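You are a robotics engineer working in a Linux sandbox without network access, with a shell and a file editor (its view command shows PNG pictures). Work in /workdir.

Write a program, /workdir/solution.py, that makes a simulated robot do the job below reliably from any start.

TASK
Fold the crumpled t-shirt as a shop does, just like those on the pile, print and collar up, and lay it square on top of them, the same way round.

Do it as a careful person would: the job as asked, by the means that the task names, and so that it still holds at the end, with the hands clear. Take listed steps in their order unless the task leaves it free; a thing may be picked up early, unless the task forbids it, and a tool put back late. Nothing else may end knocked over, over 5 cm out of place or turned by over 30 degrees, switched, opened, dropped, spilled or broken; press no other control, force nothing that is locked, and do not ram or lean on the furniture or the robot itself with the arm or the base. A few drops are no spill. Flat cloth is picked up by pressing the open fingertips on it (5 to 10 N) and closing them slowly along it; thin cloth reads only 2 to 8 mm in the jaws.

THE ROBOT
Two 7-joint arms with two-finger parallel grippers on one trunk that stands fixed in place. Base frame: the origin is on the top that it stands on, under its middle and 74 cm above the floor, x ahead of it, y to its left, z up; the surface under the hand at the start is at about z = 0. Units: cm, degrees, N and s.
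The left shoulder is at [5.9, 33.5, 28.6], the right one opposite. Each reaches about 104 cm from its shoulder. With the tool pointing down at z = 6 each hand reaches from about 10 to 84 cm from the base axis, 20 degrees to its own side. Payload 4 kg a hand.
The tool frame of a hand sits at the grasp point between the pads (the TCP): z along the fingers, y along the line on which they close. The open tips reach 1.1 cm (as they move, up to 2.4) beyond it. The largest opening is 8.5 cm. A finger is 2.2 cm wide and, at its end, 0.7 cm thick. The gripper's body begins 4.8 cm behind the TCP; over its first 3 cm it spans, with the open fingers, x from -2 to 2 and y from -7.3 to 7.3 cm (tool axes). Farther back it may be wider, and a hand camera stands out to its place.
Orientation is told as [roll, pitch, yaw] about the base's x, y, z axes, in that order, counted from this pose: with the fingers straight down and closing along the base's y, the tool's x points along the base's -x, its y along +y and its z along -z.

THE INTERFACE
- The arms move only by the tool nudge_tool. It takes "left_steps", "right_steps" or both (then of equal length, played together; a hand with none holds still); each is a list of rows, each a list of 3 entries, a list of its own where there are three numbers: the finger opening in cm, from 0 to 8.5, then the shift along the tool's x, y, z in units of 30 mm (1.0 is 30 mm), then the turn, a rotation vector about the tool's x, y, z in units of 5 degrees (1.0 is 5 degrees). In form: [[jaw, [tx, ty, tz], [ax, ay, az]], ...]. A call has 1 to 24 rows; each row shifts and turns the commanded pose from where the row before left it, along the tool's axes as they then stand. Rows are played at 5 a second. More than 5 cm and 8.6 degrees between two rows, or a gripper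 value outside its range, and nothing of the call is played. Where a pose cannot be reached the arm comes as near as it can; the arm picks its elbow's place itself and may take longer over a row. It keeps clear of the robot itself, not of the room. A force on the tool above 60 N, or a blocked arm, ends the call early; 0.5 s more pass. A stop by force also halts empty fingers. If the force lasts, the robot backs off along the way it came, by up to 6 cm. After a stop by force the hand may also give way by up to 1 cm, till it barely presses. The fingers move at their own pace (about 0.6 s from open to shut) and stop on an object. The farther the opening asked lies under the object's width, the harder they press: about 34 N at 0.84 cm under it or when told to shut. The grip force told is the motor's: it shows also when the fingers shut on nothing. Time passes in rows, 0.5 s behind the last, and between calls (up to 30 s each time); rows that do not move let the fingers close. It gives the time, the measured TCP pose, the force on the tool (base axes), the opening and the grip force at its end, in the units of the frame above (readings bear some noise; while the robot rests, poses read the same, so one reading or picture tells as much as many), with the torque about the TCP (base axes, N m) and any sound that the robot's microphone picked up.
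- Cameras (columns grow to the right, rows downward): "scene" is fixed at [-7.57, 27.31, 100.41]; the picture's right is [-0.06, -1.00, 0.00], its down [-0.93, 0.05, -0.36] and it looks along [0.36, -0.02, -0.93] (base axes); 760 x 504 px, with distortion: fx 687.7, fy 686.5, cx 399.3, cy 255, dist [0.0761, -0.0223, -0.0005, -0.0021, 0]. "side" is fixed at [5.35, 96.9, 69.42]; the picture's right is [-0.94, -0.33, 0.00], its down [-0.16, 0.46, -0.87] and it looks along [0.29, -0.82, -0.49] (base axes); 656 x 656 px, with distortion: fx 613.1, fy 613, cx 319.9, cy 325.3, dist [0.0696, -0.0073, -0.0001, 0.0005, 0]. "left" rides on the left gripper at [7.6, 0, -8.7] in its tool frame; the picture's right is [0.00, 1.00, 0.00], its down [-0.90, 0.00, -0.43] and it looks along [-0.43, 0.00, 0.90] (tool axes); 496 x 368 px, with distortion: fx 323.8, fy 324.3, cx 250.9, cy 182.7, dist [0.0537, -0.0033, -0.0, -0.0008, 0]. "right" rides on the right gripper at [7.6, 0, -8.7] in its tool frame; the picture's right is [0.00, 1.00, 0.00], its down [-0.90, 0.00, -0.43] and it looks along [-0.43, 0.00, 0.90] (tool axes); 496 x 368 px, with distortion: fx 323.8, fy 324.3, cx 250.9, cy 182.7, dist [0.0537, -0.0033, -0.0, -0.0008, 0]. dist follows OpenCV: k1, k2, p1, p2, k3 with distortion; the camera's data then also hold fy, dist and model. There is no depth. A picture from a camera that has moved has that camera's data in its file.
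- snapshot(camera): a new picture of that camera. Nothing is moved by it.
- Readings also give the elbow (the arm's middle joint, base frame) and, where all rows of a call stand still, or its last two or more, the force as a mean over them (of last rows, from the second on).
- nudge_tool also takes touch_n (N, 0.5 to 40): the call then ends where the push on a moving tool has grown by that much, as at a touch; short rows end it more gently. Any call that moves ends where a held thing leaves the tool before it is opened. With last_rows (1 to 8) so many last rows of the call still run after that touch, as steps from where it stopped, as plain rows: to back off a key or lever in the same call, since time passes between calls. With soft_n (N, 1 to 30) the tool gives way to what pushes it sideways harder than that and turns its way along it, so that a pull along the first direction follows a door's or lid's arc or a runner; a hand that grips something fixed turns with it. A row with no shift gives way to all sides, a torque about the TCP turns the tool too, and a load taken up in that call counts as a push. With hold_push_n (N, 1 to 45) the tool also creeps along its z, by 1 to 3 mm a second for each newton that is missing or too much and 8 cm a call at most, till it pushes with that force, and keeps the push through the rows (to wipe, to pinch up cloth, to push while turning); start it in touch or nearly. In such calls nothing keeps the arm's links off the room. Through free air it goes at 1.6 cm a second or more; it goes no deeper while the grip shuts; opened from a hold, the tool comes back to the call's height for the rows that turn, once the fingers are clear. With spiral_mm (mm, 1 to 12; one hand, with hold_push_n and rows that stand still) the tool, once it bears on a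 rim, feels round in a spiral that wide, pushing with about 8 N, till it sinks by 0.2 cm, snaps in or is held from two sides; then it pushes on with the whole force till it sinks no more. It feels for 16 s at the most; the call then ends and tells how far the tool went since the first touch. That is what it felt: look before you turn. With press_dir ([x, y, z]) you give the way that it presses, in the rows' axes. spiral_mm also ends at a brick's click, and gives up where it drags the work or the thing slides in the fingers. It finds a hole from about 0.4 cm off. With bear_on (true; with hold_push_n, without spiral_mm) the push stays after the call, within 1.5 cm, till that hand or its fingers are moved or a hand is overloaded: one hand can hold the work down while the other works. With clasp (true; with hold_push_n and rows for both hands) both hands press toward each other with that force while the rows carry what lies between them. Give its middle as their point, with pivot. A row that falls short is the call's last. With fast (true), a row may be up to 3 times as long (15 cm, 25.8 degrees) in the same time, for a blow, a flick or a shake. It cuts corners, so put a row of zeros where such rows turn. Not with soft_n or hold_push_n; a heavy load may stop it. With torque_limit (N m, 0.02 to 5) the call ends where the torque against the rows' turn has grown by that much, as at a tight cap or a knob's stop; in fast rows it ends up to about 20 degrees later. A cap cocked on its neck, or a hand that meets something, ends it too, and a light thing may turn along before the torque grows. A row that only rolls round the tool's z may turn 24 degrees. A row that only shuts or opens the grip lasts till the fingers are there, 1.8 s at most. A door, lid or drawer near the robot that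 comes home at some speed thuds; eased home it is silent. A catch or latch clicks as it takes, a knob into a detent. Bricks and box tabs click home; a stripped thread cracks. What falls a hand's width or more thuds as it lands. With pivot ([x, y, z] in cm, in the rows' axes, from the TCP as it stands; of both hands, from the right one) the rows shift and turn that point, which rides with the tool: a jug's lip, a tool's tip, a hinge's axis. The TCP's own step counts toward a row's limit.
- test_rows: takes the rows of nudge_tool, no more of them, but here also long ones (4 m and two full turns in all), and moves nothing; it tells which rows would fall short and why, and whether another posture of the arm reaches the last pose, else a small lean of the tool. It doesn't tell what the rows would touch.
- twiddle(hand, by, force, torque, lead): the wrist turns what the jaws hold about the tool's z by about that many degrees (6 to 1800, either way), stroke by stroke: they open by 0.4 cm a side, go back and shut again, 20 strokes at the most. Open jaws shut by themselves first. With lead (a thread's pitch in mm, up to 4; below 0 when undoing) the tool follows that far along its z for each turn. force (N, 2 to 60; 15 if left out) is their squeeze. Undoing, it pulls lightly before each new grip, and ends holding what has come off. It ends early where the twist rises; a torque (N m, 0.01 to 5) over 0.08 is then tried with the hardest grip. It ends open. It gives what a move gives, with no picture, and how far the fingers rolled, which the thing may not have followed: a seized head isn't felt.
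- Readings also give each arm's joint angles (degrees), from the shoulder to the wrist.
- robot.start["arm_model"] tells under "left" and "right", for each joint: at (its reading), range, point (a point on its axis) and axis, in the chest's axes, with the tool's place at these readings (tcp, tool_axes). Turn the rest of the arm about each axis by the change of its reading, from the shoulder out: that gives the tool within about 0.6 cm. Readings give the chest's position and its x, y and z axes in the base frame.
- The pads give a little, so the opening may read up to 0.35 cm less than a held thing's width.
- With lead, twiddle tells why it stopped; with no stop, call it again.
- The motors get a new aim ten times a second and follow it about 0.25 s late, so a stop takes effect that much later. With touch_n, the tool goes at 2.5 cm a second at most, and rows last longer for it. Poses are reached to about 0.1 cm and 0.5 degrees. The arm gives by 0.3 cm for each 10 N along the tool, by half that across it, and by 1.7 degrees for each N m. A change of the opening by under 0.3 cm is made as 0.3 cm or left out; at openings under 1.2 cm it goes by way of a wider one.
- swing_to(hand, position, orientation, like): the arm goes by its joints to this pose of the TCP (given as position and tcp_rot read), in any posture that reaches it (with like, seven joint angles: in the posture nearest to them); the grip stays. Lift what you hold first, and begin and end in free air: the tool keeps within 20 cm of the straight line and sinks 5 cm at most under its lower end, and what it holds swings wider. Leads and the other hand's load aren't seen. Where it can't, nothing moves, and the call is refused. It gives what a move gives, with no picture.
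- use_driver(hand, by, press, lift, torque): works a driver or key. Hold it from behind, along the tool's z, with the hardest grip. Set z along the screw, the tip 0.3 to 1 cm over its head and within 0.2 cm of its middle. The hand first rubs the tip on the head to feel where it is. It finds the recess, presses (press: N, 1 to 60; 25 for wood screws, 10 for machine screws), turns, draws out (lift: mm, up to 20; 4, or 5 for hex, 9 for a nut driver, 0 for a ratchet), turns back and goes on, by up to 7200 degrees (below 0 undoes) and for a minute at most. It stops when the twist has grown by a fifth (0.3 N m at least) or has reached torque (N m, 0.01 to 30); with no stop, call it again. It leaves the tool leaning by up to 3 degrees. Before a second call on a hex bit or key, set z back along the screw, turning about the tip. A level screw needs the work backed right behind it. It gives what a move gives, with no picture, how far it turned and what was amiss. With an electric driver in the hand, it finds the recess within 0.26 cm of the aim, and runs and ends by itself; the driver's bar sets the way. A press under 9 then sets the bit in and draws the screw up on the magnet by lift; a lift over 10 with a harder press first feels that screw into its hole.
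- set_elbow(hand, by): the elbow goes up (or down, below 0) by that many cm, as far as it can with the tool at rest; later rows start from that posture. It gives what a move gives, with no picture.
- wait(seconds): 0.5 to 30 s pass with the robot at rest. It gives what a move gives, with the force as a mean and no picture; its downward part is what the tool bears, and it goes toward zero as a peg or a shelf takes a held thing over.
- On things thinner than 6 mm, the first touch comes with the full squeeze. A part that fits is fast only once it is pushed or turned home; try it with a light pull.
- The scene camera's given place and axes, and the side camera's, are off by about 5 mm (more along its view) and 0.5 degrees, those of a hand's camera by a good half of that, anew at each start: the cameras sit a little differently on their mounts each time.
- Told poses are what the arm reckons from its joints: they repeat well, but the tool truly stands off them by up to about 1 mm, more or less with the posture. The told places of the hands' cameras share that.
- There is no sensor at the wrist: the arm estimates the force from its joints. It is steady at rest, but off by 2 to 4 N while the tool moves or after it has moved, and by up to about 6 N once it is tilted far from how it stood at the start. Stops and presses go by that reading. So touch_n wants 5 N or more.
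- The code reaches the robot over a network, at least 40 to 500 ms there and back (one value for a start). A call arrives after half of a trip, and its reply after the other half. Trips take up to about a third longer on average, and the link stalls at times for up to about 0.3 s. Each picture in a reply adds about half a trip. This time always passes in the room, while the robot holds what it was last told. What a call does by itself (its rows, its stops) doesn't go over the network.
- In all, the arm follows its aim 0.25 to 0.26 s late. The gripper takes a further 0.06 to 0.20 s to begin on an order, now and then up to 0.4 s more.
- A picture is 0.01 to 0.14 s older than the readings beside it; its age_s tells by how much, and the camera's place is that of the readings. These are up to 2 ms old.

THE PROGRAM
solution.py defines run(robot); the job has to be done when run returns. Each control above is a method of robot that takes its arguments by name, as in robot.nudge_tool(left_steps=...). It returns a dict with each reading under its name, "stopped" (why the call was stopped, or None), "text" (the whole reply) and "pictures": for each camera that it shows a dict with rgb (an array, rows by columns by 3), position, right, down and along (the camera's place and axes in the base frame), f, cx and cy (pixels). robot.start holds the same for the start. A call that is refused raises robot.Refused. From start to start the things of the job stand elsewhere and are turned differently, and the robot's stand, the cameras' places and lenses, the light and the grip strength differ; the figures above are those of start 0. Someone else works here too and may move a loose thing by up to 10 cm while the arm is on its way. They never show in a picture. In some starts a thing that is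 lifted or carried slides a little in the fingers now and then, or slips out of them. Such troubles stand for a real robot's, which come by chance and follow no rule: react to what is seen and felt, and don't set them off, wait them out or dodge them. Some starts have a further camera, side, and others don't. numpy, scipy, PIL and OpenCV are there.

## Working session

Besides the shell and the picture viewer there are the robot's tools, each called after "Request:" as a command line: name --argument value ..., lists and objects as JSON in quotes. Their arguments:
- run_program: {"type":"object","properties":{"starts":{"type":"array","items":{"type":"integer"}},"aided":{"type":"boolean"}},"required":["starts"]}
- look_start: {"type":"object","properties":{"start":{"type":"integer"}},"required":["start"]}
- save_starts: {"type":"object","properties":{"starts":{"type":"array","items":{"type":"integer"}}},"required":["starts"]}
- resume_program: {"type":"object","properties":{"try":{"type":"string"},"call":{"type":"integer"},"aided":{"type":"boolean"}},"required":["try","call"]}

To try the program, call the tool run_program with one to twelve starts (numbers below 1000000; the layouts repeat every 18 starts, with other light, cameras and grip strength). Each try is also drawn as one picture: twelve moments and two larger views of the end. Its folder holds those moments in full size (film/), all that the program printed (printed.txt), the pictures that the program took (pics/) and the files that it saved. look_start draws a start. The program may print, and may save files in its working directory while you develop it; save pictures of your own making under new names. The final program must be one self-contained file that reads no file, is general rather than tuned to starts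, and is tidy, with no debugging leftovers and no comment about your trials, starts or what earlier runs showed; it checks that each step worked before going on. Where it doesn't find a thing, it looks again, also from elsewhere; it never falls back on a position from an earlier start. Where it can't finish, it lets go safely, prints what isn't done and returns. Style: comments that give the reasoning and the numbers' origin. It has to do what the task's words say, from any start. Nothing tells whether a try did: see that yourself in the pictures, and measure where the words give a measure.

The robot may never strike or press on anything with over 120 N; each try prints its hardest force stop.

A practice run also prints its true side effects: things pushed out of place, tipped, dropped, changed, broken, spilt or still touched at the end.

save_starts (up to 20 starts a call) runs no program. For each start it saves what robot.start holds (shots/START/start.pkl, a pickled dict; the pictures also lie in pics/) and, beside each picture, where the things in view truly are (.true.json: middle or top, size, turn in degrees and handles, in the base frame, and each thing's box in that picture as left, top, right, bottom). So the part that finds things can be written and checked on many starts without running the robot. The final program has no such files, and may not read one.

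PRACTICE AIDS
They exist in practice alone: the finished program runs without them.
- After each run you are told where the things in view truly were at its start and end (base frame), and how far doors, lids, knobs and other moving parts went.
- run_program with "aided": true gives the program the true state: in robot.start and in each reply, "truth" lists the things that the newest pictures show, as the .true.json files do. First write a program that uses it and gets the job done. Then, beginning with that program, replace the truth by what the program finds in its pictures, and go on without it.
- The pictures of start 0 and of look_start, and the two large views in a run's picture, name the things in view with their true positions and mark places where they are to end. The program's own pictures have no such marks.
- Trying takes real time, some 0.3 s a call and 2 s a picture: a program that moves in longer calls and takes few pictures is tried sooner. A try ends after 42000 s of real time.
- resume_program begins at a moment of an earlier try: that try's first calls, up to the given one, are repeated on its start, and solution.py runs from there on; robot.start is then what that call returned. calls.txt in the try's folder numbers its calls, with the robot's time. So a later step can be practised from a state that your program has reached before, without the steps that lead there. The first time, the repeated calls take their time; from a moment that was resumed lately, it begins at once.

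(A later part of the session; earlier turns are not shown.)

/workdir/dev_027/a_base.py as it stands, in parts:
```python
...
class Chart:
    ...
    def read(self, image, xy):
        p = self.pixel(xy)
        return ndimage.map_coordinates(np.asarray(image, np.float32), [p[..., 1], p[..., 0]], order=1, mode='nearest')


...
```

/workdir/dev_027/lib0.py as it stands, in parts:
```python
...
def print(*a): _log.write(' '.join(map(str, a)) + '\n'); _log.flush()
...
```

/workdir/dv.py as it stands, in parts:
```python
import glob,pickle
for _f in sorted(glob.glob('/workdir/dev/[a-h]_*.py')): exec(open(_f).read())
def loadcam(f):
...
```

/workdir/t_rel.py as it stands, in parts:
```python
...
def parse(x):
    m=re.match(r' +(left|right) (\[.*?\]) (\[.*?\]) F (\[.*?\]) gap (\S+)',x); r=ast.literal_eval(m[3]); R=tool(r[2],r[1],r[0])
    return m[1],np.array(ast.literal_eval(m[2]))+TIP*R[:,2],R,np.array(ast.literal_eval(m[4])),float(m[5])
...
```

```bash
cd /workdir && python3 - <<'E'
import re,glob,ast,collections
src=''.join(open(f).read() for f in sorted(glob.glob('dev/[a-h]_*.py')))
src=''.join(l for l in src.splitlines(True) if not l.rstrip().endswith('#DBG'))
T=ast.parse(src); names=collections.Counter(re.findall(r'[A-Za-z_]\w*',re.sub(r'#.*','',src)))
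for n in ast.walk(T):
    if isinstance(n,(ast.FunctionDef,ast.ClassDef)) and names[n.name]<2: print('unused def',n.name)
stores=collections.Counter(); loads=collections.Counter()
for n in ast.walk(T):
    if isinstance(n,ast.Attribute): (stores if isinstance(n.ctx,ast.Store) else loads)[n.attr]+=1
    if isinstance(n,ast.Name): (stores if isinstance(n.ctx,ast.Store) else loads)[n.id]+=1
print('never read',[k for k in stores if not loads[k]])
for f in ast.walk(T):
    if isinstance(f,ast.FunctionDef):
        st={n.id for n in ast.walk(f) if isinstance(n,ast.Name) and isinstance(n.ctx,ast.Store)}|{a.arg for a in f.args.args}
        ld={n.id for n in ast.walk(f) if isinstance(n,ast.Name) and isinstance(n.ctx,ast.Load)}
        if st-ld-{'_','self'}: print(f.name,st-ld-{'_','self'})
for c in ast.walk(T):
    if isinstance(c,ast.ClassDef):
        for f in c.body:
            if isinstance(f,ast.FunctionDef) and not f.name.startswith('__') and not re.search(r'\.'+f.name+r'\b',src): print('unused method',c.name,f.name)
print(len(src.splitlines()), max(map(len,src.splitlines())), sum(len(l)>130 for l in src.splitlines()))
for l in src.splitlines():
    if len(l)>130: print(l)
E
grep -n "\.inside(" dev/*.py *.py | head; cat dry.py | head -70
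```

```text
unused def on_plane
never read ['_', 'data']
__init__ {'count'}
unused method Sighting inside
2003 143 6
                     ((-12, 100, 92), (-25, 125, 80), (-8, 78, 108), (10, 95, 75), (-30, 100, 108), (5, 125, 50), (-38, 135, 75))])
            goals = goals[leg_of_row[int(short[1]) - 1] + 1:] if short else goals[(leg_of_row + [len(goals)])[min(24, len(leg_of_row))]:]
            prints = [p for cam in cams for p in read_prints(cam, self.centre, 30, z) if chart.read(self.blue, p[0][None] + RING).mean() > 0.5]
        points = self.world(np.vstack([np.linspace(a, b, 2 + int(np.linalg.norm(np.subtract(a, b)))) for a, b in zip(corners, corners[1:])]))
                                                                               round(turn / 12) * (turn > 0) + 6) for xy in cells])
            cost = len(poses) - count[i] + (pitch[i] / (20 if pitch[i] > 0 else 12)) ** 2 + max(2 - room_left[i, :count[i]].min(), 0) ** 2
"""dry run of solution.py on a kinematic stand-in with an ideal shirt: dry.py starts..."""
import sys,os,pickle,time,numpy as np,cv2
sys.path.insert(0,'/workdir')
from fake import Fake
import dv
def dry(i,face_up=True,mirror=1):
    G={}; exec(open('/workdir/solution.py').read(),G)
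    src,t=dv.room_of(i); P=G['PATTERN']; T2=G['turn2']; H=G['heading']; Fr=G['Frame']
    S=dict(poly=np.array(t['centre'][:2])+np.array([H(a)*(11+2*np.cos(np.radians(4*a))) for a in range(0,360,10)]),up=False,frame=None,whole=False,draw=[])
    def survey(arms,*a):
        arms.room.__dict__.update({k:v for k,v in src.__dict__.items() if k not in('chart','pile','waiting','ease')})
        r.room=arms.room; arms.room.pile=G['Pile'](src.pile.centre-2.25*H(src.pile.collar),src.pile.collar,6.2); return np.array(t['centre'][:2])
    G['survey']=survey; G['Room'].add=lambda s,c:None; G['Room'].fit=lambda s:None; G['note_pile']=lambda r,c:True
    def init(s,room,cams,near,z):
        s.chart=ch=G['Chart'](near,62,4); s.mask=ch.fill(S['poly']); s.known=s.mask|True; s.rgb=np.zeros((ch.n,ch.n,3),np.float32)
        s.blue=G['shrink'](s.mask,30)&S['up']; s.area=s.mask.sum()/16; s.points=ch.cells()[s.mask]; s.cut_off=[]; s.centre=s.points.mean(0)
        s.outline=ch.world(max(cv2.findContours(s.mask.astype(np.uint8),cv2.RETR_EXTERNAL,cv2.CHAIN_APPROX_NONE)[0],key=len)[:,0])
        s.print=(S['frame'].world(G['DISC']),S['frame'].collar,4.7) if S['up'] and S['whole'] else None
    G['Sighting'].__init__=init
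    def show(title,carry):
        d=dv.Draw(src,title); d.poly(S['poly'],(0,160,0)); d.carry(carry); S['draw'].append(d); return d
    perform=G['Lay'].perform
    def lay(s,arms,*a,**k):
        d=show(f'{i} {type(s).__name__} {s.cost:.1f}',s.carry)
        r=perform(s,arms,*a,**k); A=T2(s.toward-90)
        if not s.two: S['poly']=s.end+np.array([(0,2),(8,-10),(9,-25),(0,-43),(-8,-25),(-6,-10)])@A.T
        elif s.splay:
            a,b=np.array([24.2,-10]),np.array([-15.8,-41.2]); part=np.array([a,(13.5,-2.8),(5.2,1),(0,0),(-5.2,1),(-13.5,-2.8),(-24.2,-10),(-19,-18),(-15.8,-16.6),b])
            ends=[t.tips[-1,:2] for t in s.carry.tracks]; u=G['unit'](ends[0]-ends[1]); e=G['unit'](a-b); n=np.array([-e[1],e[0]])
            S['poly']=s.end+((part-(a+b)/2)@e)[:,None]*u-((part-(a+b)/2)@n)[:,None]*H(s.toward); S['up']=face_up
        else:
            S['frame']=s.frame(s.end,s.toward); S['local']=L=P.copy(); S['up']^=bool(s.flip); S['whole']=True
            sd=np.sign(s.middle[0])
            if not s.reserve and abs(s.middle[0])>5: L[:,0]=sd*np.minimum(sd*L[:,0],8.2)
            S['poly']=S['frame'].world(L)
        d.poly(S['poly'],(0,0,0)); return r
    G['Lay'].perform=lay
    co=G['carry_out']
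    def carry_out(arms,carry,*a,**k):
        show(f'{i} carry {carry.strain:.1f}',carry)
        r=co(arms,carry,*a,**k); L=S['local']; L[:,0]=np.clip(L[:,0],-9,9)
        if a[1]==4: L[:,1]=np.maximum(L[:,1],-22); S['frame']=Fr(S['frame'].world((0,-4)),S['frame'].collar)
        S['poly']=S['frame'].world(L); return r
    G['carry_out']=carry_out
    sl=G['slide']
    def slide(arms,poses):
        d=dv.Draw(src,f'{i} slide'); d.poly(S['poly'],(0,160,0)); d.line(poses[:,:2],(255,0,0)); S['draw'].append(d)
        p=sl(arms,poses); k=poses[np.linalg.norm(poses[:,:2]-p,axis=1).argmin()]; S['frame']=Fr(k[:2]+10.5*H(k[2]),k[2]); S['poly']=S['frame'].world(S['local']); d.poly(S['poly'],(0,0,0)); return p
    G['slide']=slide; G['fault_on_pile']=lambda *a:None
    st=G['Job'].stack
    def stack(s,c,p): show(f'{i} climb {c.carry.strain:.1f}',c.carry); return st(s,c,p)
    G['Job'].stack=stack; G['Fit'].face_up=lambda s:S['up']
    r=Fake(i,G); r.st['stopped']=None; t0=time.time(); G['run'](r)
    print('==',i,'%.0f s'%(time.time()-t0)); os.system("grep -v '^   [ #]\\|^SEE\\|^FOLD\\|^held\\|^OPEN\\|^PACK\\|^FAULT\\|^  opt\\|^VARI\\|^  File\\|^Traceb' log.txt | cut -c1-170")
    ims=[cv2.resize(d.im,(300,300),interpolation=cv2.INTER_AREA) for d in S['draw']]; pickle.dump(ims,open('draw.pkl','wb'))
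    return G,S
if __name__=='__main__':
    os.chdir('/workdir')
    if sys.argv[1]=='view':
        rows=[pickle.load(open(f'/tmp/fk{i}/draw.pkl','rb'))[:9] for i in sys.argv[2:]]; n=max(map(len,rows))
        dv.tile([im for r in rows for im in r+[r[0]*0]*(n-len(r))],n,'view/a.png'); sys.exit()
    for i in map(int,sys.argv[1:]):
        os.chdir('/workdir'); os.makedirs(f'/tmp/fk{i}',exist_ok=True); dv.room_of(i); os.chdir(f'/tmp/fk{i}'); dry(i,face_up=not os.environ.get('DOWN')); sys.stdout.flush()
```

```bash
cd /workdir && ls && ls dev && cat build.sh && wc -l dev/*.py && cat dev/a_base.py dev/b_room.py
```

```text
big.py
build.sh
dev
dev_016
dev_024
dev_026
dev_027
dev_old
dig.sh
dry.py
dv.py
ed.py
endview.py
fake.py
geo.py
mkres.py
mont.py
pics
pinches.py
raw.py
runs
seq.py
sheet.py
shots
show.py
solution.py
start0
t_all.py
t_c1.py
t_c2.py
t_col.py
t_col2.py
t_col3.py
t_col4.py
t_end.py
t_f1.py
t_fl.py
t_g.py
t_hem.py
t_j1.py
t_k.py
t_l1.py
t_l2.py
t_lay.py
t_lo.py
t_mask.py
t_nk.py
t_nk2.py
t_p1.py
t_p2.py
t_p3.py
t_pile0.py
t_pk2.py
t_pr.py
t_pr2.py
t_pr3.py
t_q.py
t_rel.py
t_ridge.py
t_room.py
t_s.py
t_sl2.py
t_slide.py
t_sw.py
t_t1.py
t_tow.py
t_w1.py
t_w2.py
t_wall.py
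t_y.py
tables.pkl
view
a_base.py
b_room.py
c_plan.py
d_arms.py
e_eyes.py
f_find.py
g_cloth.py
g_packet.py
h_job.py
harness.py
lib0.py
r_state.py
x1.py
x2.py
x3.py
x4.py
x5.py
y1.py
y2.py
y3.py
y4.py
y5.py
y6.py
y_lib.py
#!/bin/bash
cd /workdir; cat dev/[a-h]_*.py "$@" dev/harness.py > solution.py; python3 -c "import ast;ast.parse(open('solution.py').read())"
   292 dev/a_base.py
   101 dev/b_room.py
   256 dev/c_plan.py
   130 dev/d_arms.py
    64 dev/e_eyes.py
   274 dev/f_find.py
   326 dev/g_cloth.py
   219 dev/g_packet.py
   358 dev/h_job.py
    39 dev/harness.py
    69 dev/lib0.py
    23 dev/r_state.py
    11 dev/x1.py
    36 dev/x2.py
    34 dev/x3.py
    33 dev/x4.py
    17 dev/x5.py
    24 dev/y1.py
    45 dev/y2.py
    25 dev/y3.py
     5 dev/y4.py
    33 dev/y5.py
    22 dev/y6.py
    50 dev/y_lib.py
  2486 total
import collections
import itertools
import re

import cv2
import numpy as np
from scipy import ndimage
from scipy.optimize import minimize
from scipy.sparse.csgraph import dijkstra
from scipy.spatial import cKDTree
from scipy.spatial.transform import Rotation

HANDS = ('left', 'right')
OTHER = {'left': 'right', 'right': 'left'}
SIDES = (-1, 1)
UP = np.array([0., 0., 1.])


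class Trouble(Exception):
    """A step could not be planned, or did not go as planned."""


# ---------------------------------------------------------------- geometry

def unit(v):
    v = np.asarray(v, float)
    return v / np.maximum(np.linalg.norm(v, axis=-1, keepdims=True), 1e-9)


def heading(deg):
    return np.array([np.cos(np.radians(deg)), np.sin(np.radians(deg))])


def bearing(v):
    return np.degrees(np.arctan2(v[1], v[0]))


def wrap(deg):
    return (deg + 180) % 360 - 180


def turn2(deg):
    c, s = heading(deg)
    return np.array([[c, -s], [s, c]])


def at(xy, z):
    return np.array([xy[0], xy[1], z], float)


def facing(pair, inside):
    """The bearing that the edge through two points faces, away from the point `inside`."""
    out = bearing(pair[1] - pair[0]) + 90
    return out + 180 * ((inside - np.mean(pair, 0)) @ heading(out) > 0)


class Frame:
    """Axes on the table whose y points to a shirt's collar; `outline` is the shirt's, in these axes."""
    COLLAR = np.array([(0, 0), (2.5, 0), (4, .45), (5.2, 1.4), (7, .1)])  # half of its outline, seen from above
    outline = None

    def __init__(self, origin, collar):
        self.origin, self.collar, self.axes = origin, collar, turn2(collar - 90)

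    def world(self, xy):
        return self.origin + np.asarray(xy, float) @ self.axes.T

    def local(self, xy):
        return (xy - self.origin) @ self.axes

    def side_at(self, side, y):
        """How far out the cloth reaches on this side (1 or -1) at this y."""
        near = self.outline[abs(self.outline[:, 1] - y) < 1]
        return (side * near[:, 0]).max() if len(near) else 0.

    def end_at(self, end, x):
        """The y that the cloth reaches at this x, toward the collar (1) or the hem (-1)."""
        near = self.outline[abs(self.outline[:, 0] - x) < 1]
        return end * (end * near[:, 1]).max() if len(near) else -20.

    def neck_at(self, otherwise):
        """The x of the neck's middle, to about 0.4 cm, if the collar's two peaks show in the outline."""
        xs, across = np.arange(-10, 10.1, 0.25), np.arange(-6.5, 6.6, 0.25)
        top = [self.outline[abs(self.outline[:, 0] - x) < 0.2, 1].max(initial=-20) for x in xs]
        form = np.interp(abs(across), *self.COLLAR.T)
        misfit, x = min((np.polyfit(across, np.interp(x + across, xs, top) - form, 1, full=True)[1][0], x)
                        for x in np.arange(-3, 3.1, 0.1))
        return x if misfit / len(across) < 0.38 ** 2 else otherwise


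def about(axis, deg):
    """Rotation matrices about base axis 0, 1 or 2; deg may be an array."""
    a = np.radians(np.asarray(deg, float))
    i, j = (axis + 1) % 3, (axis + 2) % 3
    R = np.zeros(a.shape + (3, 3))
    R[..., axis, axis] = 1
    R[..., i, i] = R[..., j, j] = np.cos(a)
    R[..., j, i] = np.sin(a)
    R[..., i, j] = -np.sin(a)
    return R


TOOL_DOWN = np.diag([-1., 1., -1.])


def tool(yaw, pitch=0., roll=0.):
    """Tool axes for told angles. At pitch 0 the hand's camera looks toward the yaw;
    a positive pitch tips the fingers toward the camera's side."""
    return about(2, yaw) @ about(1, pitch) @ about(0, roll) @ TOOL_DOWN


def told_angles(R):
    return Rotation.from_matrix(R @ TOOL_DOWN).as_euler('xyz', degrees=True)


def turn_between(A, B):
    return Rotation.from_matrix(A.T @ B).as_rotvec(degrees=True)


# ---------------------------------------------------------------- cameras

def project(cam, points):
    """Pixels of base-frame points; far outside the picture for what the lens cannot see."""
    d = np.asarray(points, float) - cam['position']
    depth = d @ cam['along']
    x, y = (d @ cam[k] / np.maximum(depth, 1e-3) for k in ('right', 'down'))
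    k1, k2, p1, p2, k3 = cam.get('dist', np.zeros(5))
    r2 = np.minimum(x * x + y * y, 2.0)
    gain = 1 + r2 * (k1 + r2 * (k2 + r2 * k3))
    u = x * gain + 2 * p1 * x * y + p2 * (r2 + 2 * x * x)
    v = y * gain + 2 * p2 * x * y + p1 * (r2 + 2 * y * y)
    pixel = np.stack([cam['cx'] + cam['f'] * u, cam['cy'] + cam.get('fy', cam['f']) * v], -1)
    return np.where(((depth < 1) | (r2 >= 2.0))[..., None], -1e4, pixel)


def on_plane(cam, pixels, z):
    """Where the rays through these pixels meet the level z."""
    K = np.array([[cam['f'], 0, cam['cx']], [0, cam.get('fy', cam['f']), cam['cy']], [0, 0, 1]])
    xy = cv2.undistortPoints(np.asarray(pixels, float).reshape(-1, 1, 2), K,
                             np.asarray(cam.get('dist', np.zeros(5)), float)).reshape(-1, 2)
    ray = xy[:, :1] * cam['right'] + xy[:, 1:] * cam['down'] + cam['along']
    reach = (z - cam['position'][2]) / np.minimum(ray[:, 2], -0.05)
    return (cam['position'] + ray * reach[:, None])[:, :2]


class Chart:
    """A square map of a level plane; its columns run along `angle`, its rows 90 degrees on."""

    def __init__(self, centre, half, scale, angle=0.):
        self.centre, self.scale, self.axes = np.asarray(centre, float), scale, turn2(angle)
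        self.n = int(2 * half * scale)

    def world(self, pixels):
        return self.centre + (np.asarray(pixels) - (self.n - 1) / 2) / self.scale @ self.axes.T

    def pixel(self, xy):
        return (np.asarray(xy) - self.centre) @ self.axes * self.scale + (self.n - 1) / 2

    def cells(self):
        return self.world(np.stack(np.meshgrid(np.arange(self.n), np.arange(self.n)), -1))

    def warp(self, cam, z, *images):
        xy = self.cells()
        uv = project(cam, np.dstack([xy, np.full(xy.shape[:2], z)])).astype(np.float32)
        return [cv2.remap(np.asarray(im, np.float32), uv[..., 0], uv[..., 1], cv2.INTER_LINEAR) for im in images]

    def fill(self, polygon):
        out = np.zeros((self.n, self.n), np.uint8)
        cv2.fillPoly(out, [np.round(self.pixel(polygon) * 16).astype(np.int32)], 1, shift=4)
        return out > 0

    def read(self, image, xy):
        p = self.pixel(xy)
        return ndimage.map_coordinates(np.asarray(image, np.float32), [p[..., 1], p[..., 0]], order=1, mode='nearest')


def disc(radius):
    r = max(1, int(round(radius)))
    return cv2.getStructuringElement(cv2.MORPH_ELLIPSE, (2 * r + 1, 2 * r + 1))


def grow(mask, radius):
    return cv2.dilate(mask.astype(np.uint8), disc(radius)) > 0


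def shrink(mask, radius):
    return cv2.erode(mask.astype(np.uint8), disc(radius)) > 0


# ---------------------------------------------------------------- the robot's body

# Link lengths as read off robot.start['arm_model']; its side offsets (under 1 cm) are left to the margins.
SHOULDER = {'left': np.array([6., 33., 28.6]), 'right': np.array([6., -33., 28.6])}
MIRROR = {'left': 1, 'right': -1}
UPPER_ARM, FOREARM, WRIST_TO_TCP = 42.1, 31.4, 31.0
JOINT_LIMIT = np.array([175, 126, 175, 145, 175, 117, 175])
LENS = np.array([7.6, 0., -8.7])
LENS_PITCH = 25.5  # the pitch at which a hand's camera looks straight down
# Balls (x, y, z, radius) that cover the hand, in tool axes: fingers, knuckles, body, camera, wrist module.
HAND_BALLS = np.array([[0, 2, -1, 2.2], [0, -2, -1, 2.2], [0, 4, -6, 3.4], [0, -4, -6, 3.4], [0, 0, -11, 4.8],
                       [8, 0, -9.5, 2.8], [0, 0, -16, 4.6], [5.5, 2.5, -16, 3], [5.5, -2.5, -16, 3],
                       [0, 0, -21, 4.6], [0, 0, -26, 4.8], [0, 0, -31, 6]])
FEET = np.array([(6, 33, 5), (6, -33, 5), (0, 0, 5.5), (-6, 0, 4)])  # x, y and radius of what stands on the table
# Balls that cover the camera mast between the arms, as triangulated from the fixed cameras.
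MAST = np.array([[1.5, 0, 5, 6], [-6, 0, 7, 6], [-12, 0, 78, 9]]
                + [[0.5 - 0.22 * z, 0, z, 3] for z in range(12, 76, 4)])


def forward(hand, q):
    """Elbow, wrist and tool axes for joint angles q[..., 7]."""
    q, s = np.asarray(q, float), MIRROR[hand]
    R = about(2, -s * q[..., 0]) @ about(1, q[..., 1])
    elbow = SHOULDER[hand] + UPPER_ARM * R[..., 2]
    R = R @ about(2, s * q[..., 2]) @ about(1, q[..., 3])
    wrist = elbow + FOREARM * R[..., 2]
    return elbow, wrist, R @ about(2, s * q[..., 4]) @ about(1, q[..., 5]) @ about(2, s * q[..., 6] + 180)


def inverse(hand, p, R):
    """Joint angles with the elbow up, the posture the arm itself keeps to; NaN out of reach."""
    s = MIRROR[hand]
    w = p - WRIST_TO_TCP * R[..., 2] - SHOULDER[hand]
    azimuth = np.degrees(np.arctan2(w[..., 1], w[..., 0]))
    span = np.linalg.norm(w, axis=-1)
    with np.errstate(invalid='ignore'):
        bend = np.arccos((span ** 2 - UPPER_ARM ** 2 - FOREARM ** 2) / (2 * UPPER_ARM * FOREARM))
    lean = np.arccos(w[..., 2] / span) - np.arctan2(FOREARM * np.sin(bend), UPPER_ARM + FOREARM * np.cos(bend))
    W = np.swapaxes(about(2, azimuth) @ about(1, np.degrees(lean + bend)), -1, -2) @ R
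    wrist = np.degrees([np.arctan2(W[..., 1, 2], W[..., 0, 2]), np.arccos(np.clip(W[..., 2, 2], -1, 1)),
                        np.arctan2(-W[..., 2, 1], W[..., 2, 0])])
    return np.stack([-s * azimuth, np.degrees(lean), 0 * span, np.degrees(bend),
                     s * wrist[0], wrist[1], s * wrist[2]], -1)


def drifted(hand, planned):
    """The postures in which the arm really goes through the poses of these: it changes its joints as little as
    it can, so the elbow lags behind the hand's swing by up to 25 cm."""
    q, taken = planned[0], [planned[0]]
    for a, b in zip(planned, planned[1:]):
        for goal in a + np.outer((0.33, 0.67, 1, 1), b - a):
            _, wrist, R = forward(hand, np.vstack([goal, q, q + 0.01 * np.eye(7)]))
            place = np.c_[wrist, WRIST_TO_TCP * R.reshape(-1, 9)]
            q = q + np.linalg.lstsq((place[2:] - place[1]).T / 0.01, place[0] - place[1], rcond=0.01)[0]
        taken.append(q)
    return np.array(taken)


def arm_balls(hand, q):
    """Balls [..., n, 4] that cover the moving links; the hand's come last."""
    elbow, wrist, R = forward(hand, q)
    shoulder = np.broadcast_to(SHOULDER[hand], elbow.shape)
    links = [shoulder + t * (elbow - shoulder) for t in np.linspace(0.16, 1, 7)]
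    links += [elbow + t * (wrist - elbow) for t in (0.2, 0.4, 0.6, 0.8)]
    tcp = wrist + WRIST_TO_TCP * R[..., 2]
    centres = np.concatenate([np.stack(links, -2), tcp[..., None, :] + HAND_BALLS[:, :3] @ np.swapaxes(R, -1, -2)], -2)
    radii = np.r_[6, 5.2, 5, 5, 5, 5.5, 7, 5.5, 5, 5, 5, HAND_BALLS[:, 3]]
    return np.concatenate([centres, np.broadcast_to(radii[:, None], centres.shape[:-1] + (1,))], -1)


def column_balls(hand):
    return np.array([[*SHOULDER[hand][:2], z, r] for z, r in ((3, 5), (9, 5), (15, 5), (21, 5.5), (28, 7))])


def gap_between(a, b):
    """The narrowest gap between two sets of balls."""
    d = np.linalg.norm(a[..., :, None, :3] - b[..., None, :, :3], axis=-1) - a[..., :, None, 3] - b[..., None, :, 3]
    return d.min((-1, -2))


def hidden_by_robot(cam, name, joints):
    """The pixels of a picture that the robot covers."""
    h, w = cam['rgb'].shape[:2]
    mask = np.zeros((h, w), np.uint8)
    balls = [MAST] + [column_balls(k) for k in HANDS]
    for k in HANDS:
        arm = arm_balls(k, joints[k])
        balls.append(arm[:-len(HAND_BALLS)] if k == name else arm)
    balls = np.vstack(balls)
    shell = unit([d for d in itertools.product((-1, 0, 1), repeat=3) if any(d)])
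    for outline in project(cam, balls[:, None, :3] + shell * (balls[:, None, 3:] + 1.5)):
        outline = outline[outline[:, 0] > -5e3]
        if len(outline) > 2:
            cv2.fillConvexPoly(mask, cv2.convexHull(outline.astype(np.int32)), 1)
    if name in HANDS:
        # The hand's own open fingers: blocks from 4 cm out, and from just beyond their tips back.
        for side in (-1, 1):
            block = np.array(list(itertools.product((-1.25, 1.3), (4.05 * side, 5.5 * side), (1.3, -4.5)))) - LENS
            view = dict(cam, position=np.zeros(3), right=np.array([0, 1., 0]),
                        down=np.array([-.902, 0, -.431]), along=np.array([-.431, 0, .902]))
            outline = np.vstack([project(view, block), [[w / 2 + side * w * 0.6, h * 0.9], [w / 2 + side * w * 0.6, h * 1.2]]])
            cv2.fillConvexPoly(mask, cv2.convexHull(outline.astype(np.int32)), 1)
    return mask > 0


# ---------------------------------------------------------------- the room

def cloth_pixels(rgb):
    """Teal and the print's blue. The table is grey and the wall brown, so neither lacks this much red."""
    r, g, b = np.moveaxis(cv2.GaussianBlur(np.asarray(rgb, np.float32), (0, 0), 0.7), -1, 0)
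    return ((g + b) / 2 - r > 0.24 * np.maximum(g, b) + 3) & (b > 0.75 * g)


class Room:
    """The table top as a rectangle, and which of its sides have a wall, voted from every picture so far."""

    def __init__(self):
        self.chart = Chart((10, 0), 130, 1.0)
        self.seen, self.alike, self.joined, self.wood = np.zeros((4, self.chart.n, self.chart.n))
        # The robot stands on the table, so the strip that joins its three feet is table.
        self.feet = np.array([[x + dx, y + dy] for x, y in ((6, 33), (6, -33), (0, 0))
                              for dx, dy in ((3, 0), (-3, 0), (0, 3), (0, -3))], float)
        self.top = self.chart.fill(cv2.convexHull(self.feet.astype(np.float32))[:, 0])
        self.pile, self.ease, self.waiting = None, None, {h: drawn_in(self, h) for h in HANDS}
        self.shaded = np.linalg.norm(self.chart.cells()[:, :, None] - self.feet, axis=-1).min(-1) < 6

    def add(self, cam):
        """Vote for the cells that are smooth and of the table's colour, and against the others."""
        rgb = cv2.GaussianBlur(cam['rgb'].astype(np.float32), (0, 0), 1.5) + 2
        light = np.log(rgb.mean(-1))
        rough = np.hypot(cv2.Sobel(light, -1, 1, 0), cv2.Sobel(light, -1, 0, 1)) / 8
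        cloth = cloth_pixels(cam['rgb'])
        rgb, rough, free, cloth = self.chart.warp(cam, 0, rgb, cv2.dilate(rough, disc(1)), ~cam['hidden'], cloth)
        free = (free > 0.99) & ~grow(cloth > 0.2, 4) & ~self.shaded
        sample = free & self.top
        if sample.sum() < 40:
            return
        tint = np.log(np.maximum(rgb, 1) / np.median(rgb[sample], 0))
        light, warmth = tint.mean(-1), tint[..., 0] - tint[..., 2]
        alike = (abs(warmth) < 0.055) & (light > -0.35) & (light < 0.3) & (rough < 0.012)
        # Grey flagstones have the table's colour, but an edge always parts them from it.
        parts = ndimage.label(alike & free)[0]
        self.joined += np.isin(parts, parts[sample & alike])
        self.alike += free & alike
        self.seen += free
        self.wood += free * ((warmth > 0.13) & (light < -0.3))

    def fit(self):
        """The rectangle round the feet that gathers the most votes; unseen cells count slightly against."""
        score = np.select([self.seen == 0, 2 * self.alike < self.seen, self.joined > 0], [-0.05, -8, 1], 0.3)
        best = max(self._fit_at(score, a) for a in range(0, 90, 3))
        _, self.angle, lo, hi = max(self._fit_at(score, best[1] + a) for a in np.arange(-2, 2.1, 0.5))
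        self.axes, self.lo, self.hi = turn2(self.angle), np.array(lo), np.array(hi)
        self.corners = np.array([lo, (hi[0], lo[1]), hi, (lo[0], hi[1])]) @ self.axes.T
        self.top |= shrink(self.chart.fill(self.corners), 3) & (score > 0)
        self.sides = [(s * self.axes[:, k], s * bound[k]) for k in (0, 1) for s, bound in ((-1, lo), (1, hi))]
        cells = self.chart.cells()
        wood = []
        for i, (normal, offset) in enumerate(self.sides):
            k = 1 - i // 2
            beyond, along = cells @ normal - offset, cells @ self.axes[:, k]
            strip = (beyond > 2) & (beyond < 14) & (along > lo[k]) & (along < hi[k])
            wood.append((self.wood[strip].sum() + 30) / (self.seen[strip].sum() + 50))
        # The table is pushed up to the wall with its woodiest long side; a sign on that wall is flush with the
        # edge. Any other side that may have a wall beyond it gets 15 cm of air.
        k = int(np.argmin(self.hi - self.lo))
        self.back = 2 * k + int(wood[2 * k + 1] > wood[2 * k])
        self.walls = [(normal, offset + (1 if i == self.back else 15)) for i, (normal, offset) in enumerate(self.sides)
                      if i == self.back or (wood[i] > 0.45 and i // 2 != k)]

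    def _fit_at(self, score, angle):
        turned = Chart((0, 0), 130, 1.0, angle)
        total = cv2.integral(self.chart.read(score, turned.cells()).astype(np.float64))
        feet = turned.pixel(self.feet).astype(int)
        (u0, v0), (u1, v1) = feet.min(0), feet.max(0)
        a, b, c, d = u0, u1, v0, v1
        for _ in range(5):
            run = total[d] - total[c]
            a, b = np.argmin(run[:u0 + 1]), u1 + np.argmax(run[u1:])
            run = total[:, b] - total[:, a]
            c, d = np.argmin(run[:v0 + 1]), v1 + np.argmax(run[v1:])
        half = turned.n / 2
        return run[d] - run[c], angle, (a - half, c - half), (b - half, d - half)

    def clearance(self, balls):
        """How far balls [..., n, 4] keep from the walls, the table and the pile."""
        xy, z, r = balls[..., :2], balls[..., 2], balls[..., 3]
        gap = z - r + 1
        for normal, offset in self.walls:
            gap = np.minimum(gap, offset - xy @ normal - r)
        if self.pile:
            outside = np.maximum(abs(self.pile.local(xy)) - self.pile.size / 2, 0)
            gap = np.minimum(gap, np.sqrt((outside ** 2).sum(-1) + np.maximum(z - self.pile.top, 0) ** 2) - r + 1)
        return gap.min(-1)

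    def elbow_room(self, xy):
        """How far points on the table lie from the robot's feet, the pile and the wall; and from the open edges."""
        blocked = self.sides[self.back][1] + 5 - xy @ self.sides[self.back][0]  # the wall itself stands about 5 cm off
        for x, y, r in FEET:
            blocked = np.minimum(blocked, np.linalg.norm(xy - (x, y), axis=-1) - r)
        if self.pile:
            blocked = np.minimum(blocked, self.pile.distance(xy))
        # The fitted rectangle is about 1 cm shy of each true edge, whose blur votes against it.
        return blocked, np.min([offset + 1 - xy @ normal for normal, offset in self.sides], 0)
```

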